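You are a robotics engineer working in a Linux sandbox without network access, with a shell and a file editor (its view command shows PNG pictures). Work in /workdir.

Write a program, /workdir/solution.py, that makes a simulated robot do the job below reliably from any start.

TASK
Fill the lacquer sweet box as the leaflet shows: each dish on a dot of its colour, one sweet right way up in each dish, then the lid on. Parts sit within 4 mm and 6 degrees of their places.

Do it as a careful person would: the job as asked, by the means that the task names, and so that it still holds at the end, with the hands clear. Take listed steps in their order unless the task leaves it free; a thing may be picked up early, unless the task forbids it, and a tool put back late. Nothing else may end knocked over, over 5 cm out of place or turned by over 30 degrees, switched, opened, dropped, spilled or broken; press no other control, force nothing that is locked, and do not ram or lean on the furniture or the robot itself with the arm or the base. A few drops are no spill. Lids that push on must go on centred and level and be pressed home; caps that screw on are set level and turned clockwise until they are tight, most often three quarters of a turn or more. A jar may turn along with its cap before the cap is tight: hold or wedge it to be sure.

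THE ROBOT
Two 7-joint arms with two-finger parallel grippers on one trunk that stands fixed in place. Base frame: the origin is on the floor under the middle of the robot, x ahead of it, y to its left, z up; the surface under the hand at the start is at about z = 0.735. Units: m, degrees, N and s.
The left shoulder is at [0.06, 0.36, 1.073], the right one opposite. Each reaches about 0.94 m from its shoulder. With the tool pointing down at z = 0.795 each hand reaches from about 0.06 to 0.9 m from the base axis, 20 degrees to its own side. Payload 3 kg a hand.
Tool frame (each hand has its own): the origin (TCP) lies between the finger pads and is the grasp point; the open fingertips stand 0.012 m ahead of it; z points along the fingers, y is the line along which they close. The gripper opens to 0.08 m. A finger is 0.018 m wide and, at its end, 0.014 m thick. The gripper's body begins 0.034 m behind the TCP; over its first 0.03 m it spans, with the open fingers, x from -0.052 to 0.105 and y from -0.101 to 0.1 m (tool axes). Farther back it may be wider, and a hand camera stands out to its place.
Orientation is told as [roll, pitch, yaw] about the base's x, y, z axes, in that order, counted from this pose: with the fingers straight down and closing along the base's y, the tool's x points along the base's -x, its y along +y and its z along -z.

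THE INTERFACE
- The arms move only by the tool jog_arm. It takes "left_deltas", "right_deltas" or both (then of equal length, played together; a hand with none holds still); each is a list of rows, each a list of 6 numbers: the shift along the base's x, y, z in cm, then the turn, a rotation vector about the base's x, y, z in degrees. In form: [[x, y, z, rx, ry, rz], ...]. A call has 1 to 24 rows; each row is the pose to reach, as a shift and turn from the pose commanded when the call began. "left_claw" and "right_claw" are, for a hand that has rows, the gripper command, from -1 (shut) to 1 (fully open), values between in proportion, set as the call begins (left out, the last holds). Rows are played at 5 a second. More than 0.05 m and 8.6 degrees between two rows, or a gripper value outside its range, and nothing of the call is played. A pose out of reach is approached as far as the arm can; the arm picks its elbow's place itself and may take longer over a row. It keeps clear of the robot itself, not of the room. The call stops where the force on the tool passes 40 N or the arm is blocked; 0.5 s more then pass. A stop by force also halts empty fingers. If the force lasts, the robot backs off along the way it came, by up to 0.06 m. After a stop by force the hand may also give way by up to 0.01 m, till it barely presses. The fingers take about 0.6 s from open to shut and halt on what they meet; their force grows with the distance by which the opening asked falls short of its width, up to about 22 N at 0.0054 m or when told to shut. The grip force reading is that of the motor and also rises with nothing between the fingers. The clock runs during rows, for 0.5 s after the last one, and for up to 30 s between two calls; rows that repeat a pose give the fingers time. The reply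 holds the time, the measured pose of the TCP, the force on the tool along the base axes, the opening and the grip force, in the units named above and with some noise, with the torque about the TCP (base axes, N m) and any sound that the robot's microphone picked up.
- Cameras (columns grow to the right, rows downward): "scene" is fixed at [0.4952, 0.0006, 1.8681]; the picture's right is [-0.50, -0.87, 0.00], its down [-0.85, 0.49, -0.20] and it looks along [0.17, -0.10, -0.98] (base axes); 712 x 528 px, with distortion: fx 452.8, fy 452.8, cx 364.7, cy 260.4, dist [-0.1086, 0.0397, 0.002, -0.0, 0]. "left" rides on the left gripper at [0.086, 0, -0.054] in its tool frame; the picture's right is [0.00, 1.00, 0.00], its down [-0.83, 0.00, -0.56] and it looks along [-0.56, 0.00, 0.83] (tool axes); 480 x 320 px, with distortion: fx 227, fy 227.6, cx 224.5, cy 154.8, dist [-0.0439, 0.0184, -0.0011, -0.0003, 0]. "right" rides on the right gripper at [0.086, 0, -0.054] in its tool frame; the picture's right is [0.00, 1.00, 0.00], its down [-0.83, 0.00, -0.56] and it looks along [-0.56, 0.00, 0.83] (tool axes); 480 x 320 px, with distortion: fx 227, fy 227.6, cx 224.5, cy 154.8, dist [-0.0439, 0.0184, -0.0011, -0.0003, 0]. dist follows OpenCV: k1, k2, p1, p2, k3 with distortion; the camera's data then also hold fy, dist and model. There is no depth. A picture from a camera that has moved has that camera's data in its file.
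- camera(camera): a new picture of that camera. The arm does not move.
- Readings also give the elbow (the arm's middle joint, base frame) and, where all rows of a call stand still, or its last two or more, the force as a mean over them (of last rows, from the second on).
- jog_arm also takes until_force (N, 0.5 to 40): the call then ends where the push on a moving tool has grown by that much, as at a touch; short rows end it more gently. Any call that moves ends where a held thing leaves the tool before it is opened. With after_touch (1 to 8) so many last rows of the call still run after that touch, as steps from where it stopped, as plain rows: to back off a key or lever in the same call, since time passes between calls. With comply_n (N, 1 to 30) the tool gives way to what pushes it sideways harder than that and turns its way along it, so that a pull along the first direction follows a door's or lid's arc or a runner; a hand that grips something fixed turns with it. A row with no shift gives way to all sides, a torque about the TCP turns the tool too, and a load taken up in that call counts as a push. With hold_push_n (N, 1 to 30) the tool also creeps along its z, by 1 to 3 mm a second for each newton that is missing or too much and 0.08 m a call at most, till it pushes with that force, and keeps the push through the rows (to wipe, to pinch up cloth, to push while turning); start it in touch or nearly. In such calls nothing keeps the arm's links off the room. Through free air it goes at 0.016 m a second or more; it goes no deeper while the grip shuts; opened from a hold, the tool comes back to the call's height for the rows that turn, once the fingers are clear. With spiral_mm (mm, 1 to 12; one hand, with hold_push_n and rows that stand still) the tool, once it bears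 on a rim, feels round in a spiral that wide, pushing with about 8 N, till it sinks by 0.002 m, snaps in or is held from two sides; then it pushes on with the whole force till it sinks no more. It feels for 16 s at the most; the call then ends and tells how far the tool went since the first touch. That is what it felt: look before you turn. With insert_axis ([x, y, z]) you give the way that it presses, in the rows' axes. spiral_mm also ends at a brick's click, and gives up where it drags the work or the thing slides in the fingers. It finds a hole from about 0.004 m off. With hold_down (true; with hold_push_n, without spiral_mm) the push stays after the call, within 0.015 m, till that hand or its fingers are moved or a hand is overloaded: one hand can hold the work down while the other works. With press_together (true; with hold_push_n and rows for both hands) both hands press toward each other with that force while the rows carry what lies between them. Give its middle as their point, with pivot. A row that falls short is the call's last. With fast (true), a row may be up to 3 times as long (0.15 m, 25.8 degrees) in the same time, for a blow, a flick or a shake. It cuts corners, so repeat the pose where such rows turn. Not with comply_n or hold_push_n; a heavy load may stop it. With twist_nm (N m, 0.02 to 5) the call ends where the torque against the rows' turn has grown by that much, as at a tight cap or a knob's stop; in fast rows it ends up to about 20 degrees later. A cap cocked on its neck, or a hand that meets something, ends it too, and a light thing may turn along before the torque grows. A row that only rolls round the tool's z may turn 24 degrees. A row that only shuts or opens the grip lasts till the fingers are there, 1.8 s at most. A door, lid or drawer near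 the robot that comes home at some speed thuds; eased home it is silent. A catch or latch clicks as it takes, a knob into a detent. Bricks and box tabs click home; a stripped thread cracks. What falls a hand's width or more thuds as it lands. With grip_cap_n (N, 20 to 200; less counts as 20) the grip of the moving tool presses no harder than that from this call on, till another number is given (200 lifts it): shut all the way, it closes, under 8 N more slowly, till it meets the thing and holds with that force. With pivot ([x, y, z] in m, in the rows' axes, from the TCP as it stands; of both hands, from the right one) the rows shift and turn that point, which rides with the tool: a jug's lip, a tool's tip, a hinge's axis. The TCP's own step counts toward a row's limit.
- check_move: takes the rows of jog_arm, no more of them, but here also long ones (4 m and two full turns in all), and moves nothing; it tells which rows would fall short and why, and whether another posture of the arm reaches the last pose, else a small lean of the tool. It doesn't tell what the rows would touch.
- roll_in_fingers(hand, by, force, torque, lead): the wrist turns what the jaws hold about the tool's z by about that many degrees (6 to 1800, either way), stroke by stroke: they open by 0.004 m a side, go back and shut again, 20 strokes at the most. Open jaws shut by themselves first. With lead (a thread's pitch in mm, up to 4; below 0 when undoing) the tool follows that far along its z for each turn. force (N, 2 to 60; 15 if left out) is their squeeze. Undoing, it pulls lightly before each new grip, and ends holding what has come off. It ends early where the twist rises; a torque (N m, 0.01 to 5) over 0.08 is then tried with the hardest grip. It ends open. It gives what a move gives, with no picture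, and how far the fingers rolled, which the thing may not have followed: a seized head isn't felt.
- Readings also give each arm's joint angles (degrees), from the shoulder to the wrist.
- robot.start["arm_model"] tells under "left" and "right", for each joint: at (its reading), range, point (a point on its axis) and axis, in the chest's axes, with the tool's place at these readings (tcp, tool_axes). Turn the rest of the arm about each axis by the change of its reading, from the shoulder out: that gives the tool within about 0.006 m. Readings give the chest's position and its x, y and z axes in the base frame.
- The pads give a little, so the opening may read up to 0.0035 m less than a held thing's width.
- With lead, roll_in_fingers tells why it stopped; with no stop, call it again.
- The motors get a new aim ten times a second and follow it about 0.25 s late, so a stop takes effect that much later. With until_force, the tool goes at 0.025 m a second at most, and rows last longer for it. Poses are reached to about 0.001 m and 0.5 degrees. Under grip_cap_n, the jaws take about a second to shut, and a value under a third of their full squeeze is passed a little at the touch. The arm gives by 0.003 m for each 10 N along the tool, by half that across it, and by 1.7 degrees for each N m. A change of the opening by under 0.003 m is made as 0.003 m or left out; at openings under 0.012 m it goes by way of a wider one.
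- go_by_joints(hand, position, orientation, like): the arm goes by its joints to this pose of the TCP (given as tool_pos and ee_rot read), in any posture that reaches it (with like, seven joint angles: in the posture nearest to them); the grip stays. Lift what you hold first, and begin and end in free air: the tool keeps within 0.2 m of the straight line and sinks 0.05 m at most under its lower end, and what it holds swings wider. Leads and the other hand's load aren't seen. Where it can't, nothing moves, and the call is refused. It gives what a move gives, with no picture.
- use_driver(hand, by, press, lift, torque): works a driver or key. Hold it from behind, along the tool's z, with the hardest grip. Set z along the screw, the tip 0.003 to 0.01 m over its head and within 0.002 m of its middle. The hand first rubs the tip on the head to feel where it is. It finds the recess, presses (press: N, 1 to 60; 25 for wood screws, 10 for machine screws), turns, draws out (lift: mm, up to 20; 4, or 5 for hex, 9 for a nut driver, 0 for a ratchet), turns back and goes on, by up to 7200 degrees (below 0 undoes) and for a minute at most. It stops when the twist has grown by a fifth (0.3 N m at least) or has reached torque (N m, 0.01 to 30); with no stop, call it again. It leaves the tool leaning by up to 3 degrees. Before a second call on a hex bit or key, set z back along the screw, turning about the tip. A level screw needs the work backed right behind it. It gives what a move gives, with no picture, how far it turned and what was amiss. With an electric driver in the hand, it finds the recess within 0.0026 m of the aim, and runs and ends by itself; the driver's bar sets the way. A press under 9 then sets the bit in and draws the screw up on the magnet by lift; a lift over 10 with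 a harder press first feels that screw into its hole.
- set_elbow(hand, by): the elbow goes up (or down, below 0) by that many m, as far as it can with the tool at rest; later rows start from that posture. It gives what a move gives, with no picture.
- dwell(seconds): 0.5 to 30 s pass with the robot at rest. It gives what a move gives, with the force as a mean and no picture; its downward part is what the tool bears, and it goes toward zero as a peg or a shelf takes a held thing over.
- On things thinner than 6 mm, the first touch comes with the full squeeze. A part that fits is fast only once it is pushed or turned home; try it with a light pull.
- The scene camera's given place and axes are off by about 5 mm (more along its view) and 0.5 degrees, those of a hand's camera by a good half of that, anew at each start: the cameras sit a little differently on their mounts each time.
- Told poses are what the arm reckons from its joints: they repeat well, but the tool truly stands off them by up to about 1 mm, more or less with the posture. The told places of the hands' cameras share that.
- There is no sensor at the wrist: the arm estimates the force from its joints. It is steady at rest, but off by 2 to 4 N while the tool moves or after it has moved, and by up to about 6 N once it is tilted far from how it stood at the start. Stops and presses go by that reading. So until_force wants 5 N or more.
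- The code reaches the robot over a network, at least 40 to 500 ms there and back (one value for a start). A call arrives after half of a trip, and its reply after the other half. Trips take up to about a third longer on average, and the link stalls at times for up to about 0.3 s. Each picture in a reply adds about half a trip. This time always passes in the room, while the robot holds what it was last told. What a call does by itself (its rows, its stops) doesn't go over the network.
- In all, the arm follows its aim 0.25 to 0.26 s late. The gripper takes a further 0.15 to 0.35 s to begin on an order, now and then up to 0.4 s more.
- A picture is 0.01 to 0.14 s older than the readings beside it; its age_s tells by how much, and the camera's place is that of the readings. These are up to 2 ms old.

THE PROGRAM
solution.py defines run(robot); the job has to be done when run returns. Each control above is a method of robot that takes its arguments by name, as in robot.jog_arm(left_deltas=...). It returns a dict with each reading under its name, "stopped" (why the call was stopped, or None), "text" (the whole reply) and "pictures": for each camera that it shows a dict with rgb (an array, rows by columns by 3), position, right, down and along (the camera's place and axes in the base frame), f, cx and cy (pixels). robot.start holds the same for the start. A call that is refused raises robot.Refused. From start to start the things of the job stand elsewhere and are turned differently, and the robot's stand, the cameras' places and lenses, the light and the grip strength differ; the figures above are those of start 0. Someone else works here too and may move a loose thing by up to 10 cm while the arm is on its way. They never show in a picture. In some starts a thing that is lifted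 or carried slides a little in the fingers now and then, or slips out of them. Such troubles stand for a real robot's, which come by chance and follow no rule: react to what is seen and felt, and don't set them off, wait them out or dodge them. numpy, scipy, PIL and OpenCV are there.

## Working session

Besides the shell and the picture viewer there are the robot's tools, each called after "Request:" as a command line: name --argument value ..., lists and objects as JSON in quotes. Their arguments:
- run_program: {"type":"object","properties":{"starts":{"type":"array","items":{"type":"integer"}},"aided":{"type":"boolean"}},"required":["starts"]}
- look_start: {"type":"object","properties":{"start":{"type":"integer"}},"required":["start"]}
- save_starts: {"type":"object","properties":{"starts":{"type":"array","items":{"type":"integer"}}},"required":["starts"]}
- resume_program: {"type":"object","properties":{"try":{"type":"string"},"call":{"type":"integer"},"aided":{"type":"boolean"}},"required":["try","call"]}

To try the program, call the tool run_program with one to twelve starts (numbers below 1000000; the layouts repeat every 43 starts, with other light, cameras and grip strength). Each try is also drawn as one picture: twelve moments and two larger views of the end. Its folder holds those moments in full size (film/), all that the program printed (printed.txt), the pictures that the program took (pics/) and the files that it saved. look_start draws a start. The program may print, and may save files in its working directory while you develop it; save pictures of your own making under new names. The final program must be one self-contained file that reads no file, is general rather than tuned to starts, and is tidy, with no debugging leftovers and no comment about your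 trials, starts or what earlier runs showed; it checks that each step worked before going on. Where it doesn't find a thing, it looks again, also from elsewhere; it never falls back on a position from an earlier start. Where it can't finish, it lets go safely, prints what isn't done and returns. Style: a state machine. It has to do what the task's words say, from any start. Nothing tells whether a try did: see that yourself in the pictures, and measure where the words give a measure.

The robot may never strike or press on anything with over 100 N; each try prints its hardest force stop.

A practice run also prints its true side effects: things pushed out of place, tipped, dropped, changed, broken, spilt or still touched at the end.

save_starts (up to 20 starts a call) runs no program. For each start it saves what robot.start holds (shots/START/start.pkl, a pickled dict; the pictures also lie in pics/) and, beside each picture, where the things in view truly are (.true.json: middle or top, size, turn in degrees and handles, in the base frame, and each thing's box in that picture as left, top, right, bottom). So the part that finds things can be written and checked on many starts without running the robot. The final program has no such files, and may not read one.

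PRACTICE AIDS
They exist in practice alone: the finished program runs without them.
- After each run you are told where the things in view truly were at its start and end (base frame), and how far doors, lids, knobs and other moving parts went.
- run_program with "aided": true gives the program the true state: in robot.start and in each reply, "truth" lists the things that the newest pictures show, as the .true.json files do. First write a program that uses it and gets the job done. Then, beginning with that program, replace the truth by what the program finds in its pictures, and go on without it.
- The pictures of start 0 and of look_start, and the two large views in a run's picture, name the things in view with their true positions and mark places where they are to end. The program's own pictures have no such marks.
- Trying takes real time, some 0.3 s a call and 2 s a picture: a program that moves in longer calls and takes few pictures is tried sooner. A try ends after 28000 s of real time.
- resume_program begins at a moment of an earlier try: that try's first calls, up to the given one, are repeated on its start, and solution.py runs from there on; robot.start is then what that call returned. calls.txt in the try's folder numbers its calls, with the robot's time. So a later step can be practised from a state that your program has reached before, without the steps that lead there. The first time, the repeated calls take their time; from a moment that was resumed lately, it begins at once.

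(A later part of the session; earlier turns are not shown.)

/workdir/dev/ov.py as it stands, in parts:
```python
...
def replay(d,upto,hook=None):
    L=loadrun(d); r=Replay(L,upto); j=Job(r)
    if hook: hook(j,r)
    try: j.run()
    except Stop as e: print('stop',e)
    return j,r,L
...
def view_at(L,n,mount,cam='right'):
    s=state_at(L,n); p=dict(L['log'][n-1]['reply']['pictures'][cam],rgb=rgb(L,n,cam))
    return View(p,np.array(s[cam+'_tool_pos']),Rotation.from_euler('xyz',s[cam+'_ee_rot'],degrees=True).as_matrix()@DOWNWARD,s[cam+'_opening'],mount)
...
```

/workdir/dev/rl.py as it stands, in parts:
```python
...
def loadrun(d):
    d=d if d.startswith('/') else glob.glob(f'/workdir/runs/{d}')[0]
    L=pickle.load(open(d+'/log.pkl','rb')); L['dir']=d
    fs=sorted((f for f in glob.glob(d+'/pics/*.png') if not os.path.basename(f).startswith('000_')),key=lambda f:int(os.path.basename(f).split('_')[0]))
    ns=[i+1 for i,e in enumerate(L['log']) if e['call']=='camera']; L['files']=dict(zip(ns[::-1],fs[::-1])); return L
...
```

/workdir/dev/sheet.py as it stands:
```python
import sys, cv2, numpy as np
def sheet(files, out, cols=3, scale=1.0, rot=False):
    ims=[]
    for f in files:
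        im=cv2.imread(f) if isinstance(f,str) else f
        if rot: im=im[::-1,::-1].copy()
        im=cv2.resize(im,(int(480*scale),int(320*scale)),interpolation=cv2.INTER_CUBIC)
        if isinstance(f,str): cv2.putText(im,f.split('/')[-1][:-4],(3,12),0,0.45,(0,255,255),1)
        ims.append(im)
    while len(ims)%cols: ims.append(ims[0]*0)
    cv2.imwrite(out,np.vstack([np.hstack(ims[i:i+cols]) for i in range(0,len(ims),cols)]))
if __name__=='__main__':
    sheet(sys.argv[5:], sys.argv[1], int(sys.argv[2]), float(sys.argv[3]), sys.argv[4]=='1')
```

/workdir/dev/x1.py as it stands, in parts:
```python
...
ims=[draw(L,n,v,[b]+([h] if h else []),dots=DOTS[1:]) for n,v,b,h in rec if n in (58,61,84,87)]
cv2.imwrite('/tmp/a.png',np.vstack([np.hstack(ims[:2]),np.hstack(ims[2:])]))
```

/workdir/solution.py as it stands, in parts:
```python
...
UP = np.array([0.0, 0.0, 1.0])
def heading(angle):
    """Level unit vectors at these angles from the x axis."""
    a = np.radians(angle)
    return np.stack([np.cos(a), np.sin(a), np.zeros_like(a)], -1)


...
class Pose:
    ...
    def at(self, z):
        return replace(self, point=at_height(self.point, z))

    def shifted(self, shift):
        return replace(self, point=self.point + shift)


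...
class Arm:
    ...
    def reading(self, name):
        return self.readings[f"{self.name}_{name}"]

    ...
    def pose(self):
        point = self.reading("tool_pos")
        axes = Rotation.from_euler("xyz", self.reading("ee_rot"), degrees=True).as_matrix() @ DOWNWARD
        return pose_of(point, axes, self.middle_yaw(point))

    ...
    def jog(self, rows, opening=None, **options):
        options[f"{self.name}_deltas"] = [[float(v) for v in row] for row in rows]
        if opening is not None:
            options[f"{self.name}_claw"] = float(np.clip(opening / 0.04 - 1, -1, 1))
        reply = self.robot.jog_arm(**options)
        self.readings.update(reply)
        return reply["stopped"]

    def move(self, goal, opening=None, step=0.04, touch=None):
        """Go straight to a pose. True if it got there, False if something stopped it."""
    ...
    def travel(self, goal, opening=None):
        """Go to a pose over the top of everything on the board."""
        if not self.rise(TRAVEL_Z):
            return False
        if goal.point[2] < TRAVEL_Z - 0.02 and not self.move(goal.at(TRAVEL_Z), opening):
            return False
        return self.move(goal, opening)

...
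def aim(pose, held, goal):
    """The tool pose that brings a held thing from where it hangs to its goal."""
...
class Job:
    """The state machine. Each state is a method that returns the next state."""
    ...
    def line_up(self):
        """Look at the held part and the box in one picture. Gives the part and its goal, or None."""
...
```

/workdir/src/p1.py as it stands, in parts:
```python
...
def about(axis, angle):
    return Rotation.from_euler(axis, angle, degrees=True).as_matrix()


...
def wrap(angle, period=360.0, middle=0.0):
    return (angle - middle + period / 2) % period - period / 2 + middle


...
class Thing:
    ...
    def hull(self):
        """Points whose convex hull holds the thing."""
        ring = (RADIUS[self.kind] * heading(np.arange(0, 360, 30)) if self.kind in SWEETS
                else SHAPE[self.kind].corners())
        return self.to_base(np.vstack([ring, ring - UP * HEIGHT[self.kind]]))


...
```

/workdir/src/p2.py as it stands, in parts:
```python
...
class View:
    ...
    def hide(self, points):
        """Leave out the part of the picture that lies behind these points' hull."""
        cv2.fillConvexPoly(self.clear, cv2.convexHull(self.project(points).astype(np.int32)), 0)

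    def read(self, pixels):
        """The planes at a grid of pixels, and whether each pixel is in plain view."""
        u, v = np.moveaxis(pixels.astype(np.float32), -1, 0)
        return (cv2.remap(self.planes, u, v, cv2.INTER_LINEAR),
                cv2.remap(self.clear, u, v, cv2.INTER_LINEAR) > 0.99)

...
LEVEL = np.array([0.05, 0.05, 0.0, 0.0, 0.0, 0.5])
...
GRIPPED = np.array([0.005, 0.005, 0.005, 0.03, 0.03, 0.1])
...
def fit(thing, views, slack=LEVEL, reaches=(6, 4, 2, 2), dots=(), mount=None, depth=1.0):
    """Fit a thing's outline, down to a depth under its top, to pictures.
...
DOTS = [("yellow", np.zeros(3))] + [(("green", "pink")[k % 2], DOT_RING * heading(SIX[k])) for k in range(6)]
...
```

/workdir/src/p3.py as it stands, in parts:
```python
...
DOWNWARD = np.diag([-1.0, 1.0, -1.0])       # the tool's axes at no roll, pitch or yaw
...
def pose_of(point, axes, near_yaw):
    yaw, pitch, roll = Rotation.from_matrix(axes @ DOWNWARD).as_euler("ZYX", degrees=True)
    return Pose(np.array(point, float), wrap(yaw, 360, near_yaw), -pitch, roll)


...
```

```bash
cd /workdir && for s in 1 4 17 25 33 16; do echo "--- $s"; grep -h GRID runs/014_start$s/out.txt | awk 'NR==1{x=$3;y=$4}{printf "%d:(%.1f,%.1f)%s%s ", $2, ($7-x)*1000, ($8-y)*1000, ($11<5?"IN":"-"), ($11<5&&$12==0?"s":"")}END{print ""}'; done
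```

```text
--- 1
0:(0.1,0.0)- 1:(0.3,-0.2)- 2:(0.8,0.5)- 3:(0.0,0.1)- 4:(-1.0,0.1)- 5:(-0.4,-0.1)- 6:(0.4,-0.4)- 7:(1.6,0.4)- 8:(0.9,0.5)- 9:(0.3,0.5)- 10:(0.0,0.9)IN 11:(-0.6,1.2)IN 12:(-1.1,0.6)IN 13:(-1.5,0.2)- 14:(-1.2,-1.2)- 15:(-0.6,-0.9)- 16:(-0.3,-1.0)- 17:(0.8,-0.8)- 18:(1.2,-0.3)- 19:(1.2,0.0)- 20:(1.6,1.2)- 21:(0.9,1.4)- 22:(-0.4,1.4)IN 23:(-1.3,1.1)- 24:(-1.5,0.8)IN 25:(-1.7,0.1)- 26:(-1.9,-1.0)- 27:(-0.9,-1.1)- 28:(-0.1,-1.4)- 29:(0.8,-1.1)- 30:(1.6,-0.4)- 
--- 4
0:(0.6,0.4)- 1:(0.9,0.6)- 2:(0.6,0.8)- 3:(0.6,0.5)- 4:(-0.3,0.6)IN 5:(0.1,-0.2)- 6:(1.4,-0.7)- 7:(1.8,0.1)- 8:(1.9,0.4)- 9:(1.1,1.5)- 10:(0.3,1.3)IN 11:(-0.6,1.1)IN 12:(-0.4,0.5)IN 13:(-0.8,0.4)IN 14:(-0.8,-0.3)IN 15:(0.1,-0.1)- 16:(0.2,-0.4)- 17:(0.9,-0.7)- 18:(1.7,-0.5)- 19:(1.8,0.5)- 20:(1.7,0.9)- 21:(1.2,1.6)- 22:(0.2,1.4)- 23:(0.3,1.5)- 24:(-0.9,1.3)- 25:(-1.3,-0.2)IN 26:(-1.0,-0.5)IN 27:(-0.6,-0.6)IN 28:(0.2,-1.1)- 29:(1.1,-1.3)- 30:(1.7,-0.1)- 
--- 17
0:(0.0,0.2)- 1:(1.2,0.7)IN 2:(0.9,0.6)- 3:(0.5,0.6)IN 4:(0.1,0.5)IN 5:(-0.3,-0.1)IN 6:(0.8,-0.3)IN 7:(1.5,0.1)- 8:(1.2,0.3)- 9:(1.1,0.8)- 10:(0.9,1.9)- 11:(0.1,1.5)- 12:(-0.5,1.1)- 13:(0.0,0.0)IN 14:(-0.2,-0.2)IN 15:(-0.2,-0.3)IN 16:(0.4,-1.7)- 17:(1.6,-0.2)- 18:(0.9,-0.2)- 19:(2.8,1.0)- 20:(1.8,1.7)- 21:(1.7,1.6)- 22:(0.7,2.3)- 23:(-0.4,2.2)- 24:(-0.5,1.3)- 25:(-0.5,0.8)- 26:(-0.9,-0.5)- 27:(-0.5,-0.5)IN 28:(0.5,-0.9)IN 29:(1.7,-0.6)- 30:(1.9,-0.5)- 
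--- 25
0:(-0.6,0.7)- 1:(1.5,0.6)- 2:(0.5,0.4)- 3:(-0.3,0.7)- 4:(-0.4,0.6)- 5:(-0.1,0.1)- 6:(0.1,-0.3)- 7:(1.8,0.0)- 8:(0.8,0.5)- 9:(0.9,1.7)- 10:(-0.3,1.3)IN 11:(-0.4,1.3)IN 12:(-0.5,0.5)- 13:(-0.8,0.4)- 14:(-1.1,-0.5)- 15:(-1.1,-0.7)- 16:(-0.3,-1.2)- 17:(0.3,-0.8)- 18:(1.0,-0.4)- 19:(1.4,0.0)- 20:(1.1,0.5)- 21:(1.0,1.4)- 22:(-0.1,1.6)IN 23:(-0.7,1.3)IN 24:(-1.1,0.8)- 25:(-0.8,0.1)- 26:(-1.0,-0.3)- 27:(-0.5,-1.3)- 28:(0.9,-1.5)- 29:(1.0,-1.3)- 30:(1.8,-0.8)- 
--- 33
0:(0.6,0.8)- 1:(0.9,0.2)- 2:(0.5,1.5)- 3:(0.3,0.7)- 4:(-0.5,0.6)- 5:(-0.1,0.5)- 6:(0.6,0.0)- 7:(1.6,0.4)- 8:(1.0,1.2)- 9:(0.2,1.3)- 10:(0.5,1.7)- 11:(-0.7,0.9)IN 12:(-1.1,0.7)- 13:(-1.5,0.3)IN 14:(-0.9,0.2)IN 15:(-0.4,-0.2)IN 16:(0.4,-0.7)- 17:(1.0,0.0)- 18:(1.2,0.0)- 19:(2.2,0.6)- 20:(1.3,1.6)- 21:(1.2,2.4)- 22:(0.6,2.1)- 23:(-0.3,2.0)- 24:(-1.5,1.6)- 25:(-1.2,0.0)IN 26:(-1.3,0.0)IN 27:(-0.9,-0.4)IN 28:(0.1,-0.8)- 29:(0.8,-0.4)- 30:(1.8,0.0)- 
--- 16
0:(0.6,0.3)- 1:(1.1,0.9)- 2:(-0.2,1.0)IN 3:(-0.1,0.6)IN 4:(-0.4,0.5)IN 5:(-0.4,-0.2)IN 6:(-0.2,0.1)IN 7:(1.1,0.5)- 8:(1.8,0.8)- 9:(0.6,1.5)- 10:(-0.4,1.4)- 11:(-0.6,0.4)- 12:(-0.8,0.7)- 13:(-1.4,0.4)- 14:(-0.7,-0.5)IN 15:(-0.9,-0.8)IN 16:(0.5,-0.3)- 17:(0.5,-0.5)- 18:(0.8,-0.4)- 19:(1.2,0.1)- 20:(1.0,0.8)- 21:(0.8,1.9)- 22:(-0.2,2.2)- 23:(-0.6,1.7)- 24:(-1.5,1.2)- 25:(-2.0,0.4)- 26:(-1.2,-0.2)IN 27:(-1.3,-0.5)IN 28:(-0.4,-0.5)IN 29:(0.6,-0.5)- 30:(1.4,-0.1)- 
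```

```bash
cd /workdir && cat > dev/x2.py <<'EOF'
from ov import *
import io,contextlib,re
for s in (1,4,17,25,33,16):
    d=f'014_start{s}'; L=loadrun(d); txt=open(L['dir']+'/out.txt').read().split('\n')
    marks=[(l,int(txt[i+1].split()[0])) for i,l in enumerate(txt) if l in('GRIPPED','MID','LOW')]
    ng=marks[0][1]
    with contextlib.redirect_stdout(io.StringIO()): j,r,L=replay(d,ng-1)
    G=np.array([[float(v) for v in l.split()[1:]] for l in txt if l.startswith('GRID')])
    ins=G[G[:,9]<5][:4]; c=ins[:,5:7].mean(0); yaw=ins[:,8].mean()
    print('---',s,'centre TCP',c.round(4).tolist(),round(yaw,1),'box',j.box.top[:2].round(4).tolist(),round(j.box.yaw,2))
    cams=[i+1 for i,e in enumerate(L['log']) if e['call']=='camera' and i+1>=ng]
    th=j.carry.thing; v=view_at(L,ng,j.right.mount); held=((th.top-v.tcp)@v.tool,v.tool.T@th.axes); 
    T=about('z',yaw)@DOWNWARD
    for n in cams[:5]:
        v=view_at(L,n,j.right.mount); g=Thing('yellow',v.tcp+v.tool@held[0],v.tool@held[1]); out=f'{n} z{v.tcp[2]:.3f} '
        for name,sl,dep in(('G',GRIPPED,1),('L',LEVEL,1),('Lr',LEVEL,0.003)):
            h=fit(g,[v],sl,depth=dep); out+=f"{name} foot{((h.foot-v.tcp)@v.tool*1000).round(1)} y{wrap(h.yaw-pose_of(v.tcp,v.tool,0).yaw-30,60):.1f} m{h.match:.2f} | "
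        if n>=cams[2]:
            v.hide(h.hull()); b=fit(j.box,[v],dots=DOTS,reaches=(8,4,2,2)); out+=f"need {(np.r_[b.top[:2]-c,0]@T*1000).round(1)[:2]} y{wrap(b.yaw-yaw-30,60):.1f} m{b.match:.2f}"
        print(out)
    print('survey box need',(np.r_[j.box.top[:2]-c,0]@T*1000).round(1)[:2])
EOF
python dev/x2.py
```

```text
--- 1 centre TCP [0.6979, -0.1309] 90.2 box [0.6976, -0.1299] 0.49
34 z0.774 G foot[-1.3  0.1 26.8] y0.1 m0.85 | L foot[-1.   0.2 26.8] y0.2 m0.71 | Lr foot[-1.9  1.4 26.8] y-3.4 m0.71 | 
36 z0.845 G foot[-1.5  0.2 26.9] y0.1 m0.94 | L foot[-1.3  0.2 26.8] y0.1 m0.87 | Lr foot[-1.8 -0.8 26.8] y3.2 m0.71 | 
38 z0.833 G foot[-1.2  0.3 26.7] y0.2 m0.89 | L foot[-0.9  0.3 26.8] y0.1 m0.66 | Lr foot[-1.6 -0.8 26.8] y2.7 m0.72 | need [-0.2  0.3] y0.3 m0.79
41 z0.804 G foot[-0.9  0.3 26.5] y0.4 m0.91 | L foot[-0.7  0.4 26.8] y0.6 m0.75 | Lr foot[-2.3 -1.1 26.8] y4.5 m0.76 | need [-0.4  0.2] y0.2 m0.80
44 z0.789 G foot[-0.8  0.3 26.4] y0.3 m0.97 | L foot[-0.7  0.3 26.8] y0.4 m0.76 | Lr foot[-2.3 -1.1 26.8] y4.7 m0.76 | need [-0.3  0.3] y0.4 m0.75
survey box need [-1.   0.2]
--- 4 centre TCP [0.7976, -0.2306] 89.8 box [0.7981, -0.2294] 0.2
34 z0.774 G foot[-1.4  0.1 27.1] y-0.2 m0.65 | L foot[-0.7  0.  27. ] y-0.3 m0.55 | Lr foot[-0.6 -0.3 27. ] y-1.1 m0.59 | 
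36 z0.845 G foot[-2.3 -0.1 27.7] y-0.1 m0.78 | L foot[-1.3 -0.1 27. ] y0.3 m0.70 | Lr foot[-0.5  0.  27. ] y-0.5 m0.54 | 
38 z0.833 G foot[-1.2  0.1 27.1] y0.6 m0.65 | L foot[-1.   0.2 27. ] y0.6 m0.61 | Lr foot[-1.4  1.1 27. ] y-2.6 m0.75 | need [-0.4 -0.4] y0.4 m0.74
41 z0.805 G foot[-1.1  0.2 26.9] y1.0 m0.64 | L foot[-0.4  0.2 27. ] y0.2 m0.63 | Lr foot[-0.6 -0.3 27. ] y-0.9 m0.50 | need [-0.2 -0.6] y0.4 m0.56
44 z0.790 G foot[-0.6  0.3 26.7] y0.9 m0.66 | L foot[-0.2  0.4 27. ] y1.1 m0.63 | Lr foot[-1.1  0.6 27. ] y-1.6 m0.49 | need [-0.4 -0.4] y0.5 m0.65
survey box need [-1.2 -0.4]
--- 17 centre TCP [0.6964, -0.2802] 30.8 box [0.6973, -0.2787] 0.31
34 z0.774 G foot[-1.3  0.4 27.3] y-0.0 m0.89 | L foot[-1.1  0.2 27.2] y0.3 m0.77 | Lr foot[-1.5 -0.3 27.2] y2.5 m0.81 | 
36 z0.845 G foot[-1.6  0.2 27.5] y-0.2 m0.80 | L foot[-1.   0.1 27.2] y-0.0 m0.70 | Lr foot[-0.5  0.1 27.2] y-1.0 m0.59 | 
38 z0.833 G foot[-1.1  0.1 27.2] y-0.4 m0.82 | L foot[-1.  -0.1 27.2] y0.0 m0.72 | Lr foot[-0.5  0.4 27.2] y0.6 m0.50 | need [-1.2  0. ] y-0.5 m0.78
41 z0.806 G foot[-0.9 -0.1 27. ] y-0.6 m0.89 | L foot[-0.6 -0.1 27.2] y-0.6 m0.76 | Lr foot[-1.4  0.5 27.2] y-0.2 m0.53 | need [-1.5  0.5] y-0.5 m0.71
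44 z0.790 G foot[-0.7 -0.1 26.9] y-0.3 m0.88 | L foot[-0.6 -0.  27.2] y-0.2 m0.71 | Lr foot[-1.7 -0.6 27.2] y3.3 m0.76 | need [-1.6  0.5] y-0.6 m0.75
survey box need [-1.5  0.8]
--- 25 centre TCP [0.6976, -0.2305] 88.9 box [0.6978, -0.2307] -0.34
34 z0.774 G foot[-1.   0.2 27. ] y0.2 m0.78 | L foot[-0.6  0.2 26.7] y0.4 m0.70 | Lr foot[-0.1  0.3 26.7] y0.4 m0.62 | 
36 z0.845 G foot[-1.6  0.1 27.4] y0.1 m0.81 | L foot[-0.8  0.1 26.7] y0.3 m0.82 | Lr foot[-0.6  0.8 26.7] y-2.1 m0.69 | 
38 z0.833 G foot[-0.9  0.2 27. ] y0.5 m0.90 | L foot[-0.5  0.2 26.7] y0.3 m0.80 | Lr foot[-0.1 -0.1 26.7] y-0.1 m0.76 | need [ 0.4 -0.1] y0.6 m0.80
41 z0.805 G foot[-0.7  0.3 26.8] y0.7 m0.91 | L foot[-0.2  0.2 26.7] y0.6 m0.72 | Lr foot[-0.   0.1 26.7] y0.2 m0.61 | need [-0.3  0.1] y0.7 m0.82
44 z0.790 G foot[-0.7  0.2 26.9] y0.5 m0.93 | L foot[-0.2  0.2 26.7] y0.7 m0.86 | Lr foot[-0.1  0.3 26.7] y0.0 m0.83 | need [-0.2 -0.1] y0.7 m0.69
survey box need [ 0.1 -0.2]
--- 33 centre TCP [0.6976, -0.1325] 90.2 box [0.6982, -0.1309] -0.04
39 z0.773 G foot[-1.5  0.2 27.3] y-0.3 m0.90 | L foot[-0.5  0.1 26.5] y-0.3 m0.84 | Lr foot[ 0.1  0.1 26.5] y-0.4 m0.97 | 
41 z0.845 G foot[-1.7  0.  27.5] y-0.3 m0.86 | L foot[-0.6  0.1 26.5] y-0.0 m0.77 | Lr foot[ 0.1  0.  26.5] y-0.2 m0.86 | 
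43 z0.833 G foot[-1.5  0.  27.4] y0.0 m0.81 | L foot[-0.4  0.1 26.5] y0.5 m0.80 | Lr foot[ 0.2 -0.  26.5] y-0.7 m0.86 | need [-1.8 -0.8] y-0.3 m0.76
46 z0.805 G foot[-1.2  0.1 27.2] y-0.1 m0.94 | L foot[-0.5  0.2 26.5] y0.2 m0.88 | Lr foot[ 0.  -0.  26.5] y0.1 m0.95 | need [-2.5 -0.3] y-0.3 m0.75
49 z0.790 G foot[-0.9  0.2 26.9] y-0.0 m0.95 | L foot[-0.2  0.2 26.5] y0.2 m0.89 | Lr foot[ 0.   0.1 26.5] y-0.2 m0.89 | need [-2.5 -0.3] y-0.2 m0.85
survey box need [-1.6 -0.6]
--- 16 centre TCP [0.6979, -0.0811] 90.1 box [0.698, -0.0799] 0.54
34 z0.774 G foot[-1.3  0.1 27.3] y-0.1 m0.89 | L foot[-0.7  0.1 27. ] y0.2 m0.71 | Lr foot[-0.4  0.  27. ] y-0.1 m0.59 | 
36 z0.845 G foot[-2.1  0.4 27.9] y-0.2 m0.89 | L foot[-1.2  0.4 27. ] y-0.7 m0.74 | Lr foot[-1.  -0.7 27. ] y2.6 m0.73 | 
38 z0.833 G foot[-1.2  0.2 27.4] y0.5 m0.91 | L foot[-0.9  0.2 27. ] y0.4 m0.77 | Lr foot[-0.9 -0.6 27. ] y2.3 m0.81 | need [-1.2  0.1] y0.5 m0.88
41 z0.806 G foot[-1.2  0.2 27.2] y0.1 m0.91 | L foot[-0.5  0.2 27. ] y0.3 m0.70 | Lr foot[-1.4 -1.1 27. ] y3.7 m0.82 | need [-1.3  0.2] y0.5 m0.69
44 z0.790 G foot[-0.9  0.3 27.1] y0.1 m0.98 | L foot[-0.3  0.3 27. ] y0.3 m0.74 | Lr foot[-1.3 -0.9 27. ] y3.1 m0.78 | need [-1.1  0.2] y0.5 m0.70
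survey box need [-1.2 -0.1]
```

```bash
cd /workdir && cat > dev/exp1.py <<'EOF'


def _seat(self):
    arm=self.right; seated=self.carry.place
    arm.travel(seated.shifted(0.053*UP))
    held,goal=self.line_up(); seated=aim(arm.pose,held,goal)
    arm.move(seated.shifted(0.048*UP)); arm.move(seated.shifted(0.016*UP),step=0.006)
    for i in range(18):
        arm.move(seated.shifted(0.011*UP),step=0.003)
        held,goal=self.line_up(); seated=aim(arm.pose,held,goal)
        p=seated.shifted(0.001*heading(100.0*i))
        arm.move(p.shifted(0.009*UP),step=0.002)
        arm.move(p.shifted(0.002*UP),step=0.0012,touch=6); z1=1000*(arm.pose.point[2]-seated.point[2])
        if z1<4: print('WIG',i,'direct'); continue
        depth,radius,turns=[(0.0012,0.002,3),(0.002,0.0025,3),(0.0008,0.002,3)][i%3]
        share=np.sqrt(np.linspace(0,1,22))
        pts=list(radius*share[:,None]*heading(360*turns*share)-depth*UP)+[-depth*UP]*2
        st=arm.jog([[*(100*q),0,0,0] for q in pts]); z2=1000*(arm.pose.point[2]-seated.point[2]); f=arm.reading('ft_force')
        arm.move(arm.pose.at(seated.point[2]+0.002),step=0.0012,touch=6); z3=1000*(arm.pose.point[2]-seated.point[2])
        print('WIG',i,depth,round(z1,1),round(z2,1),f,round(z3,1),'IN' if z3<4 else '-',(1000*self.box.top[:2]).round(1),round(self.box.yaw,1))
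    return None
Job.seat_dish=_seat
EOF
cat src/p[1-9].py dev/exp1.py dev/shim.py > solution.py
```

```text
(no output)
```

Request:
run_program --starts '[4,17,25]'

```text
start 4: the program ran to its end; ended at 76 s after 41 calls; force stops 0; side effects: sb dish7 is still touched; picture: runs/015_start4/film.png
truly, at the start (base frame, m): pink fan dish middle [0.856, 0.142, 0.761], turned -90.0 degrees; mooncake middle [0.64, -0.434, 0.759], turned -117.0 degrees; green fan dish middle [0.856, 0.0, 0.761], turned -90.0 degrees; white pastry middle [0.622, -0.205, 0.759], turned -90.0 degrees; pink fan dish middle [0.751, 0.0, 0.761], turned -90.0 degrees; mooncake middle [0.628, -0.611, 0.759], turned -15.0 degrees; green fan dish middle [0.751, 0.142, 0.761], turned -90.0 degrees; white pastry middle [0.623, -0.51, 0.759], turned -45.0 degrees; pink fan dish middle [0.633, 0.142, 0.761], turned -157.0 degrees; mooncake middle [0.579, -0.281, 0.759], turned -145.0 degrees; green fan dish middle [0.646, 0.0, 0.761], turned -90.0 degrees; white pastry middle [0.554, -0.605, 0.753], turned -114.0 degrees; yellow six-sided dish middle [0.618, -0.125, 0.761], turned -90.0 degrees; dried persimmon middle [0.648, -0.362, 0.757], turned 179.0 degrees; lacquer lid middle [0.792, -0.535, 0.768], turned -90.0 degrees; sweet box board middle [0.74, -0.23, 0.741], turned -90.0 degrees
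truly, at the end (base frame, m): pink fan dish middle [0.856, 0.142, 0.761], turned -90.0 degrees; mooncake middle [0.64, -0.434, 0.759], turned -117.0 degrees; green fan dish middle [0.856, 0.0, 0.761], turned -90.0 degrees; white pastry middle [0.622, -0.205, 0.759], turned -90.0 degrees; pink fan dish middle [0.751, 0.0, 0.761], turned -90.0 degrees; mooncake middle [0.628, -0.611, 0.759], turned -15.0 degrees; green fan dish middle [0.751, 0.142, 0.761], turned -90.0 degrees; white pastry middle [0.623, -0.51, 0.759], turned -45.0 degrees; pink fan dish middle [0.633, 0.142, 0.761], turned -157.0 degrees; mooncake middle [0.579, -0.281, 0.759], turned -145.0 degrees; green fan dish middle [0.646, 0.0, 0.761], turned -90.0 degrees; white pastry middle [0.554, -0.605, 0.753], turned -114.0 degrees; yellow six-sided dish middle [0.799, -0.231, 0.778], turned -90.0 degrees; dried persimmon middle [0.648, -0.362, 0.757], turned 179.0 degrees; lacquer lid middle [0.792, -0.535, 0.768], turned -90.0 degrees; lacquer sweet box middle [0.798, -0.23, 0.77], turned -90.0 degrees
calls 41 clock 76.2 cpu 17  [] un
    state = state()
  File "solution.py", line 1316, in g
    t0=_time.process_time(); print(f'== {name} (call {_S["n"]})'); r=f(self,*a,**k)
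                                                                     ~^^^^^^^^^^^^^
  File "solution.py", line 1282, in _seat
    held,goal=self.line_up(); seated=aim(arm.pose,held,goal)
    ^^^^^^^^^
TypeError: cannot unpack non-iterable NoneType object

start 17: the program ran to its end; ended at 247 s after 133 calls; force stops 0; side effects: sb dish7 is still touched; picture: runs/015_start17/film.png
truly, at the start (base frame, m): pink fan dish middle [0.756, 0.092, 0.761], turned -90.0 degrees; mooncake middle [0.522, -0.474, 0.759], turned -90.0 degrees; green fan dish middle [0.756, -0.05, 0.761], turned -90.0 degrees; white pastry middle [0.461, -0.06, 0.755], turned -97.0 degrees; pink fan dish middle [0.651, -0.05, 0.761], turned -90.0 degrees; mooncake middle [0.544, -0.775, 0.747], turned -4.0 degrees; green fan dish middle [0.651, 0.092, 0.761], turned -90.0 degrees; white pastry middle [0.534, -0.314, 0.759], turned -128.0 degrees; pink fan dish middle [0.546, 0.092, 0.761], turned -90.0 degrees; mooncake middle [0.483, -0.405, 0.759], turned 160.0 degrees; green fan dish middle [0.546, -0.05, 0.761], turned -90.0 degrees; white pastry middle [0.522, -0.62, 0.759], turned -90.0 degrees; yellow six-sided dish middle [0.5, -0.173, 0.761], turned 159.0 degrees; dried persimmon middle [0.454, -0.479, 0.751], turned -130.0 degrees; lacquer lid middle [0.692, -0.585, 0.768], turned -90.0 degrees; sweet box board middle [0.64, -0.28, 0.741], turned -90.0 degrees
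truly, at the end (base frame, m): pink fan dish middle [0.756, 0.092, 0.761], turned -90.0 degrees; mooncake middle [0.522, -0.474, 0.759], turned -90.0 degrees; green fan dish middle [0.756, -0.05, 0.761], turned -90.0 degrees; white pastry middle [0.46, -0.06, 0.755], turned -97.0 degrees; pink fan dish middle [0.651, -0.05, 0.761], turned -90.0 degrees; mooncake middle [0.544, -0.775, 0.747], turned -4.0 degrees; green fan dish middle [0.651, 0.092, 0.761], turned -90.0 degrees; white pastry middle [0.534, -0.314, 0.759], turned -128.0 degrees; pink fan dish middle [0.546, 0.092, 0.761], turned -90.0 degrees; mooncake middle [0.483, -0.405, 0.759], turned 160.0 degrees; green fan dish middle [0.546, -0.05, 0.761], turned -90.0 degrees; white pastry middle [0.522, -0.62, 0.759], turned -90.0 degrees; yellow six-sided dish middle [0.696, -0.286, 0.768], turned 152.0 degrees; dried persimmon middle [0.454, -0.479, 0.751], turned -130.0 degrees; lacquer lid middle [0.692, -0.585, 0.768], turned -90.0 degrees; lacquer sweet box middle [0.696, -0.286, 0.77], turned -88.0 degrees
calls 133 clock 246.4 cpu 18  []

start 25: the program ran to its end; ended at 282 s after 137 calls; force stops 0; side effects: sb dish7 is still touched; picture: runs/015_start25/film.png
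truly, at the start (base frame, m): pink fan dish middle [0.756, 0.142, 0.761], turned -90.0 degrees; mooncake middle [0.5, -0.432, 0.759], turned -56.0 degrees; green fan dish middle [0.756, 0.0, 0.761], turned -90.0 degrees; white pastry middle [0.522, -0.205, 0.759], turned -90.0 degrees; pink fan dish middle [0.651, 0.0, 0.761], turned -90.0 degrees; mooncake middle [0.559, -0.561, 0.759], turned -90.0 degrees; green fan dish middle [0.651, 0.142, 0.761], turned -90.0 degrees; white pastry middle [0.456, -0.528, 0.754], turned 7.0 degrees; pink fan dish middle [0.548, 0.198, 0.761], turned -76.0 degrees; mooncake middle [0.522, -0.278, 0.759], turned -90.0 degrees; green fan dish middle [0.546, 0.0, 0.761], turned -90.0 degrees; white pastry middle [0.474, -0.723, 0.747], turned 89.0 degrees; yellow six-sided dish middle [0.518, -0.125, 0.761], turned -90.0 degrees; dried persimmon middle [0.522, -0.351, 0.757], turned -90.0 degrees; lacquer lid middle [0.709, -0.558, 0.768], turned 88.0 degrees; sweet box board middle [0.64, -0.23, 0.741], turned -90.0 degrees
truly, at the end (base frame, m): pink fan dish middle [0.756, 0.142, 0.761], turned -90.0 degrees; mooncake middle [0.5, -0.432, 0.759], turned -56.0 degrees; green fan dish middle [0.756, 0.0, 0.761], turned -90.0 degrees; white pastry middle [0.522, -0.205, 0.759], turned -90.0 degrees; pink fan dish middle [0.651, 0.0, 0.761], turned -90.0 degrees; mooncake middle [0.559, -0.561, 0.759], turned -90.0 degrees; green fan dish middle [0.651, 0.142, 0.761], turned -90.0 degrees; white pastry middle [0.455, -0.528, 0.754], turned 7.0 degrees; pink fan dish middle [0.548, 0.198, 0.761], turned -76.0 degrees; mooncake middle [0.522, -0.278, 0.759], turned -90.0 degrees; green fan dish middle [0.546, 0.0, 0.761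], turned -90.0 degrees; white pastry middle [0.474, -0.723, 0.747], turned 89.0 degrees; yellow six-sided dish middle [0.702, -0.241, 0.769], turned -93.0 degrees; dried persimmon middle [0.522, -0.351, 0.757], turned -90.0 degrees; lacquer lid middle [0.709, -0.558, 0.768], turned 88.0 degrees; lacquer sweet box middle [0.703, -0.241, 0.77], turned -93.0 degrees
calls 137 clock 281.6 cpu 16  []
```

```bash
cd /workdir && grep -h WIG runs/015_start17/out.txt runs/015_start25/out.txt; tail -22 runs/015_start4/out.txt | head -8 | cut -c1-200
```

```text
WIG 0 0.0012 7.4 5.7 [3.3, 1.4, -0.8] 1.4 IN [ 697.6 -279.2] 0.2
WIG 1 direct
WIG 2 0.0008 7.1 5.6 [1.7, -1.4, 0.0] 2.6 IN [ 697.8 -279.3] 0.4
WIG 3 direct
WIG 4 0.002 7.1 5.3 [0.7, -1.3, 0.1] 1.4 IN [ 697.2 -280.4] 1.0
WIG 5 0.0008 7.2 6.1 [1.7, -0.9, 0.4] 2.3 IN [ 697.8 -279.6] 1.0
WIG 6 direct
WIG 7 0.002 7.3 5.5 [2.6, -0.7, 1.2] 1.4 IN [ 696.7 -279.8] 1.0
WIG 8 0.0008 6.5 5.6 [1.1, -1.0, -0.6] 1.7 IN [ 697.1 -280.7] 1.3
WIG 9 0.0012 7.1 5.7 [0.4, -1.2, 0.2] 1.7 IN [ 697.4 -280.4] 1.4
WIG 10 0.002 7.2 5.0 [2.0, -0.6, 1.1] 2.3 IN [ 696.8 -281.2] 1.4
WIG 11 direct
WIG 12 0.0012 6.7 4.8 [1.5, -0.4, -1.4] 2.1 IN [ 696.7 -282. ] 1.7
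WIG 13 direct
WIG 14 direct
WIG 15 direct
WIG 16 0.002 6.9 4.9 [1.9, -1.4, 0.7] 1.5 IN [ 695.4 -283.1] 1.9
WIG 17 0.0008 7.5 6.8 [2.3, 0.6, -0.2] 1.7 IN [ 694.6 -283.1] 2.2
WIG 0 0.0012 7.2 6.2 [2.2, -0.1, 0.1] 1.0 IN [ 697.7 -230.1] -0.1
WIG 1 0.002 6.8 5.1 [1.3, -2.0, 1.2] 1.5 IN [ 698.5 -231.2] -0.6
WIG 2 0.0008 7.2 6.4 [1.7, -1.1, -0.3] 1.6 IN [ 698.4 -230.9] -1.0
WIG 3 0.0012 7.3 6.0 [1.2, -2.7, 0.6] 1.6 IN [ 698.2 -232.6] -1.1
WIG 4 direct
WIG 5 direct
WIG 6 0.0012 6.9 6.8 [-0.1, -2.3, 2.7] 6.8 - [ 698.9 -233.8] -1.4
WIG 7 0.002 7.0 5.1 [3.4, -1.4, 0.3] 1.7 IN [ 698.8 -233.7] -1.5
WIG 8 direct
WIG 9 direct
WIG 10 0.002 7.1 5.4 [0.1, -0.6, 0.3] 1.6 IN [ 699.8 -234.3] -1.5
WIG 11 0.0008 6.6 5.8 [0.1, -0.8, 0.3] 1.4 IN [ 700.1 -236. ] -1.6
WIG 12 direct
WIG 13 0.002 7.1 5.1 [1.3, -1.6, -1.0] 1.5 IN [ 701.2 -236.3] -2.0
WIG 14 0.0008 6.8 6.3 [-0.4, -0.3, 1.0] 1.5 IN [ 701.5 -237.9] -2.0
WIG 15 0.0012 7.1 5.6 [1.3, 0.4, 0.4] 2.5 IN [ 702.4 -239. ] -2.0
WIG 16 0.002 7.5 4.7 [1.3, -2.2, -1.7] 2.2 IN [ 703.4 -238.8] -1.9
WIG 17 0.0008 6.9 6.1 [1.4, -1.5, 1.3] 1.8 IN [ 703.  -239.5] -2.6
39 t=75.1 r [0.798, -0.2316, 0.7957] [0.0, 0.1, 89.6] F[1.1, 0.3, 0.7] o=0.0299 g=0.0
40 t=76.2 r [0.799, -0.2318, 0.7913] [0.0, 0.1, 89.6] F[1.4, -1.0, 0.6] o=0.0299 g=0.0
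41 camera right
   check_hand yellow [0.799, -0.2312, 0.7923] yaw 1.5 tilt 1.7 m 0.76 sh 0.38
   track_box False box [0.7981, -0.2303, 0.793] yaw -0.0 tilt 0.0 m 0.70 sh 0.57
Traceback (most recent call last):
  File "solution.py", line 1369, in run
    try: _run(P())
```

```bash
cd /workdir && grep -h "plan " runs/013_start{1,17,25}/out.txt | sed -E 's/ m [0-9.]+ sh [0-9.]+//; s/\| true.*err//' | cut -c1-190 | awk '!s[$4 $5 $6 $7]++' | grep -v "place \[[-0-9.]*, 0.0, 0.0\]"; awk '/plan right spread green/{c++} c==3' runs/013_start25/out.txt | sed -E 's/ sh [0-9.]+//' | cut -c1-200 | sed -n 8,40p
```

```text
   plan right spread pink [0.5525, 0.2994, 0.775] yaw 156.5 tilt 0.0  [0.5, -0.6, 0.0] -> slot 2 [0.731, -0.075, 0.781] pick [67.0, 10.0, 0.0] place [-30.0, 10.0, 0.0] cost 15 cpu 0.0
   plan right spread green [0.7576, 0.0532, 0.775] yaw -101.5 tilt 0.0  [1.6, -0.8, 0.0] -> slot 5 [0.665, -0.187, 0.781] pick [-11.0, 5.0, 3.0] place [-30.0, 5.0, 3.0] cost 17 cpu 0.1
   sight green [0.756, 0.0005, 0.775] yaw 179.7 tilt 0.0 m 0.90 | true [0.756, 0.0, 0.761] yaw -90.0 tilt 0 err [-0.0, 0.5, 0.0]
== grasp (call 202)
203 t=378.2 r [0.756, 0.0008, 0.803] [-0.1, 0.2, 89.8] F[0.8, 0.1, 2.6] o=0.012 g=0.1
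204 t=380.6 r [0.7561, -0.0001, 0.7781] [0.1, -0.5, 89.8] F[0.1, 1.0, 0.7] o=0.012 g=0.1
205 t=387.0 r [0.7561, 0.0, 0.7781] [0.1, -0.5, 89.8] F[-0.1, 1.0, 0.5] o=0.0325 g=0.0
206 t=388.8 r [0.7561, -0.0002, 0.8451] [0.1, -0.5, 89.7] F[-0.7, 2.0, 0.2] o=0.0325 g=0.2
207 camera right
   check_hand green [0.7559, 0.0005, 0.8416] yaw 179.3 tilt 0.4 m 0.95 | true [0.756, 0.0, 0.828] yaw -90.0 tilt 0 err [-0.1, 0.6, -0.4]
== seat_dish (call 207)
208 t=394.3 r [0.7612, -0.2007, 0.8379] [0.1, 0.2, -67.2] F[0.7, 0.1, 0.1] o=0.0325 g=0.0
209 t=395.9 r [0.7627, -0.2305, 0.8369] [-0.1, -0.1, -90.3] F[-0.6, 0.4, 0.3] o=0.0325 g=0.0
210 camera right
   check_hand green [0.7617, -0.2302, 0.8351] yaw -0.7 tilt 0.7 m 0.64 | true [0.763, -0.23, 0.82] yaw 90.0 tilt 0 err [-1.1, -0.3, 1.1]
   track_box True box [0.6978, -0.2297, 0.793] yaw -0.6 tilt 0.0 m 0.93 | true [0.698, -0.231, 0.77] yaw -90.0 tilt 0 err [-0.2, 1.3, 0.0]
211 t=397.6 r [0.7627, -0.2304, 0.8313] [-0.1, -0.1, -90.2] F[-0.8, 1.3, 1.2] o=0.0325 g=0.1
212 t=400.0 r [0.7634, -0.2312, 0.7985] [-0.1, -0.1, -90.3] F[-1.9, -0.4, -0.6] o=0.0325 g=0.0
213 t=401.8 r [0.7632, -0.23, 0.792] [-0.1, -0.1, -90.2] F[-1.3, 0.6, 0.1] o=0.0325 g=0.1
PRE [-0.   0.5  9.2] 0.1
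214 t=404.0 r [0.7633, -0.2301, 0.7858] [0.2, -0.1, -90.2] F[-3.8, -1.0, 4.7] o=0.0325 g=0.1
215 camera right
INSERT green 1 (0, 0, 0) [0.2 0.4 3. ] 0.1 rim 0.47
216 t=406.7 r [0.7631, -0.2308, 0.8335] [-0.1, -0.1, -90.2] F[-0.5, -1.3, -1.6] o=0.0325 g=0.0
217 camera right
   check_hand green [0.7615, -0.2298, 0.8331] yaw -0.4 tilt 1.2 m 0.59 | true [0.763, -0.231, 0.816] yaw 90.0 tilt 0 err [-1.3, 1.0, 3.1]
   track_box True box [0.6978, -0.2304, 0.793] yaw -0.1 tilt 0.0 m 1.00 | true [0.698, -0.231, 0.77] yaw -90.0 tilt 0 err [-0.2, 0.6, 0.0]
218 t=408.4 r [0.7641, -0.2312, 0.8299] [-0.1, -0.1, -90.2] F[-1.0, 1.0, 0.2] o=0.0325 g=0.0
219 t=410.8 r [0.7631, -0.2316, 0.7964] [-0.2, -0.1, -89.8] F[-1.1, -1.6, 0.6] o=0.0325 g=0.0
220 t=412.6 r [0.7633, -0.2312, 0.7915] [-0.2, -0.2, -90.0] F[-2.1, 0.4, 2.7] o=0.0325 g=0.0
PRE [-0.4 -0.1 10.1] -0.1
221 t=415.0 r [0.7639, -0.2312, 0.7857] [0.2, -0.2, -89.9] F[-0.1, -0.1, 0.8] o=0.0325 g=0.1 STOP stopped in row 8 (right hand): the force on the tool changed by as much as was asked; the 
222 camera right
INSERT green 1 (0, 0, 0) [ 0.4 -0.1  4.3] 0.0 rim 0.47
223 t=417.5 r [0.7635, -0.231, 0.8338] [-0.2, 0.1, -89.9] F[0.6, -0.5, -0.8] o=0.0325 g=0.1
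```

```bash
cd /workdir && grep -n -A14 "== approach (call 37[0-9])" runs/013_start1/out.txt | sed -E 's/ sh [0-9.]+//' | cut -c1-220 | head -24; echo; grep -B16 -A2 "not in the fingers" runs/013_start17/out.txt | sed -E 's/ sh [0-9.]+//'| cut -c1-200
```

```text
644:== approach (call 371)
645-372 t=699.6 r [0.4517, -0.4428, 0.8468] [-0.1, 0.0, 0.0] F[-0.8, 0.9, -0.4] o=0.0619 g=0.0
646-373 camera right
647-   sight pastry [0.4456, -0.4421, 0.7661] yaw -0.0 tilt 20.2 m 0.86 | true [0.451, -0.442, 0.753] yaw -104.0 tilt 22 err [-1.0, -0.1, 1.4]
648-374 t=701.7 r [0.4503, -0.4419, 0.7957] [-0.1, 0.1, 0.0] F[-0.8, 1.4, 1.4] o=0.0619 g=0.1
649-375 camera right
650-   sight pastry [0.4528, -0.442, 0.76] yaw 0.0 tilt 0.0 m 0.55 | true [0.451, -0.442, 0.753] yaw -104.0 tilt 22 err [1.8, 0.0, -5.5]
651-setback: the pastry part lies otherwise than thought
652-== choose (call 375)
653-   plan right around pastry [0.4528, -0.442, 0.76] yaw 0.0 tilt 0.0 m 0.88 | true [0.451, -0.442, 0.753] yaw -104.0 tilt 22 err [1.8, 0.0, -5.5] -> slot None [0.519, -0.431, 0.772] pick [0.0, 0.0, 0.0] place [15.0, 0
654:== approach (call 375)
655-376 t=704.4 r [0.4498, -0.442, 0.8449] [-0.1, 0.1, -0.1] F[-0.7, 1.4, 0.7] o=0.0619 g=0.0
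656-377 t=705.7 r [0.4536, -0.4422, 0.8462] [-0.1, 0.1, 0.0] F[-0.3, 0.8, 0.2] o=0.0619 g=0.1
657-378 camera right
658-   sight pastry [0.4455, -0.4423, 0.7661] yaw -0.0 tilt 20.2 m 0.82 | true [0.451, -0.442, 0.753] yaw -104.0 tilt 22 err [-1.2, -0.3, 1.4]
659-setback: the pastry part lies otherwise than thought
660-== choose (call 378)
661-   plan right around pastry [0.4455, -0.4423, 0.7661] yaw -0.0 tilt 20.2 m 0.88 | true [0.451, -0.442, 0.753] yaw -104.0 tilt 22 err [-1.2, -0.3, 1.4] -> slot None [0.519, -0.431, 0.778] pick [0.0, 0.0, 0.0] place [1
662:== approach (call 378)
663-379 t=707.9 r [0.4494, -0.4421, 0.846] [0.3, -0.2, 0.5] F[-0.2, -0.6, -0.3] o=0.0619 g=0.0
664-380 camera right
665-   sight pastry [0.4455, -0.4421, 0.7661] yaw -0.0 tilt 20.2 m 0.89 | true [0.451, -0.442, 0.753] yaw -104.0 tilt 22 err [-1.2, -0.1, 1.4]
666-381 t=709.9 r [0.4499, -0.442, 0.797] [-0.1, 0.0, 0.0] F[0.1, 1.9, 0.9] o=0.0619 g=0.1
667-382 camera right

== choose (call 278)
   plan right around pastry [0.5222, -0.6203, 0.772] yaw 0.0 tilt 0.0 m 0.84 | true [0.522, -0.62, 0.759] yaw -90.0 tilt 0 err [0.2, -0.3, 0.5] -> slot 1 [0.765, -0.279, 0.781] pick [15.0, 0.0, 0.0] p
== approach (call 278)
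279 t=464.7 r [0.5225, -0.6205, 0.8532] [0.1, 0.1, 15.1] F[2.5, 0.7, 1.3] o=0.062 g=0.0
280 camera right
   sight pastry [0.5222, -0.6188, 0.772] yaw 0.0 tilt 0.0 m 0.80 | true [0.522, -0.62, 0.759] yaw -90.0 tilt 0 err [0.2, 1.2, 0.5]
281 t=466.3 r [0.5219, -0.6194, 0.803] [-0.2, -0.1, 15.1] F[0.5, 1.5, -0.2] o=0.062 g=0.2
282 camera right
   sight pastry [0.5209, -0.6197, 0.7719] yaw 0.0 tilt 0.0 m 0.65 | true [0.522, -0.62, 0.759] yaw -90.0 tilt 0 err [-1.1, 0.3, 0.4]
== grasp (call 282)
283 t=467.9 r [0.5212, -0.6188, 0.793] [-0.2, -0.1, 15.1] F[-0.1, 1.3, 0.4] o=0.062 g=0.2
284 t=470.1 r [0.5207, -0.6199, 0.7676] [0.2, 0.3, 15.1] F[0.9, -0.3, 1.6] o=0.062 g=0.1
285 t=472.0 r [0.5206, -0.6201, 0.7674] [0.5, -0.1, 15.1] F[1.1, 0.3, 1.5] o=0.037 g=4.3
286 t=473.3 r [0.52, -0.62, 0.8363] [0.5, -0.1, 15.1] F[0.0, -0.2, 0.7] o=0.036 g=0.0 STOP stopped in row 4 (right hand): the held thing left the tool; the commanded pose is now the
287 camera right
   check_hand None
setback: the pastry part is not in the fingers
== let_go (call 287)
== finish (call 287)
```

```bash
cd /workdir && cat > dev/pics.py <<'EOF'
from rl import *
from sheet import sheet
# usage: pics.py cols scale run:n,n,n ...
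ims=[]
for a in sys.argv[3:]:
    d,ns=a.split(':'); L=loadrun(d)
    for n in ns.split(','):
        im=cv2.imread(L['files'][int(n)]); cv2.putText(im,f"{d.split('start')[1]}:{n}",(3,14),0,0.55,(0,255,255),1); ims.append(im)
sheet(ims,'/tmp/a.png',int(sys.argv[1]),float(sys.argv[2]))
EOF
python dev/pics.py 3 1.2 013_start25:207,210,215 013_start17:280,282,287 013_start1:373,375; grep -E "^[0-9]+ t=" runs/013_start{1,17}/out.txt | awk '{for(i=1;i<=NF;i++) if($i ~ /^g=/){g=substr($i,3)+0; if(g>1) print $1,$(i-1),$i}}' | sed 's/runs.013_start//; s/.out.txt//' | tr '\n' ';'
```

```text
1:129 o=0.0028 g=25.4;1:130 o=0.0028 g=25.2;1:131 o=0.0028 g=25.4;1:132 o=0.0028 g=25.1;1:133 o=0.0028 g=25.2;1:204 o=0.0031 g=24.7;1:205 o=0.0028 g=24.4;1:206 o=0.0028 g=25.4;1:207 o=0.0028 g=25.0;1:208 o=0.0028 g=24.9;1:239 o=0.0412 g=4.7;1:240 o=0.0412 g=4.1;1:242 o=0.0412 g=4.1;1:244 o=0.0412 g=4.1;1:245 o=0.0412 g=4.1;1:247 o=0.0412 g=4.4;1:248 o=0.0412 g=4.4;1:259 o=0.0414 g=3.0;1:260 o=0.0414 g=3.5;1:261 o=0.0414 g=3.4;1:262 o=0.0414 g=2.7;1:263 o=0.0414 g=3.1;1:272 o=0.0409 g=3.9;1:273 o=0.0409 g=3.3;1:275 o=0.0409 g=2.5;1:277 o=0.0409 g=3.2;1:278 o=0.0409 g=3.4;1:280 o=0.0409 g=3.2;1:281 o=0.0409 g=3.7;1:292 o=0.0412 g=3.2;1:293 o=0.0412 g=3.9;1:294 o=0.0412 g=3.6;1:295 o=0.0412 g=3.7;1:296 o=0.0412 g=3.7;1:305 o=0.0409 g=3.6;1:306 o=0.0409 g=3.3;1:308 o=0.0409 g=3.5;1:310 o=0.0409 g=3.6;1:311 o=0.0409 g=3.8;1:313 o=0.0409 g=3.0;1:314 o=0.0409 g=2.8;1:325 o=0.0372 g=3.9;1:326 o=0.0372 g=4.1;1:328 o=0.0372 g=3.0;1:330 o=0.0372 g=3.3;1:331 o=0.0372 g=3.5;1:333 o=0.0372 g=4.0;1:334 o=0.0372 g=4.3;1:345 o=0.0375 g=3.9;1:346 o=0.0375 g=4.0;1:347 o=0.0375 g=3.7;1:348 o=0.0375 g=3.5;1:349 o=0.0375 g=3.5;1:358 o=0.0372 g=3.7;1:359 o=0.0372 g=3.3;1:361 o=0.0372 g=3.5;1:363 o=0.0372 g=3.4;1:364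 o=0.0372 g=3.6;1:366 o=0.0372 g=3.7;1:367 o=0.0372 g=4.0;1:434 o=0.0375 g=3.2;1:435 o=0.0375 g=4.2;1:436 o=0.0375 g=3.6;1:437 o=0.0375 g=4.3;1:438 o=0.0375 g=3.9;1:447 o=0.037 g=3.9;1:448 o=0.037 g=3.9;1:450 o=0.037 g=3.4;1:452 o=0.037 g=3.8;1:453 o=0.037 g=3.7;1:455 o=0.037 g=3.8;1:456 o=0.037 g=4.1;1:467 o=0.0412 g=3.0;1:468 o=0.0412 g=3.1;1:470 o=0.0412 g=2.8;1:472 o=0.0412 g=3.3;1:473 o=0.0412 g=3.4;1:475 o=0.0412 g=3.7;1:476 o=0.0412 g=3.6;1:487 o=0.0269 g=24.5;1:488 o=0.0269 g=24.3;1:490 o=0.0269 g=25.0;1:492 o=0.0269 g=24.7;1:493 o=0.0269 g=24.9;17:101 o=0.0027 g=40.4;17:102 o=0.0025 g=41.0;17:103 o=0.0025 g=41.4;17:104 o=0.0025 g=40.5;17:105 o=0.0025 g=41.3;17:106 o=0.0025 g=41.0;17:205 o=0.041 g=5.3;17:206 o=0.041 g=5.3;17:208 o=0.041 g=5.3;17:210 o=0.041 g=5.6;17:211 o=0.041 g=5.5;17:213 o=0.041 g=5.4;17:214 o=0.041 g=5.1;17:225 o=0.0405 g=4.2;17:226 o=0.0405 g=5.6;17:228 o=0.0405 g=4.8;17:230 o=0.0405 g=5.4;17:231 o=0.0405 g=5.2;17:233 o=0.0405 g=5.1;17:234 o=0.0405 g=5.7;17:245 o=0.041 g=6.5;17:246 o=0.041 g=6.0;17:248 o=0.041 g=5.6;17:250 o=0.041 g=5.8;17:251 o=0.041 g=5.4;17:253 o=0.041 g=5.9;17:254 o=0.041 g=5.9;17:265 o=0.037 g=4.0;17:266 o=0.037 g=3.7;17:268 o=0.037 g=3.8;17:270 o=0.037 g=3.7;17:271 o=0.037 g=3.6;17:273 o=0.037 g=4.2;17:274 o=0.037 g=3.7;17:285 o=0.037 g=4.3;
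```

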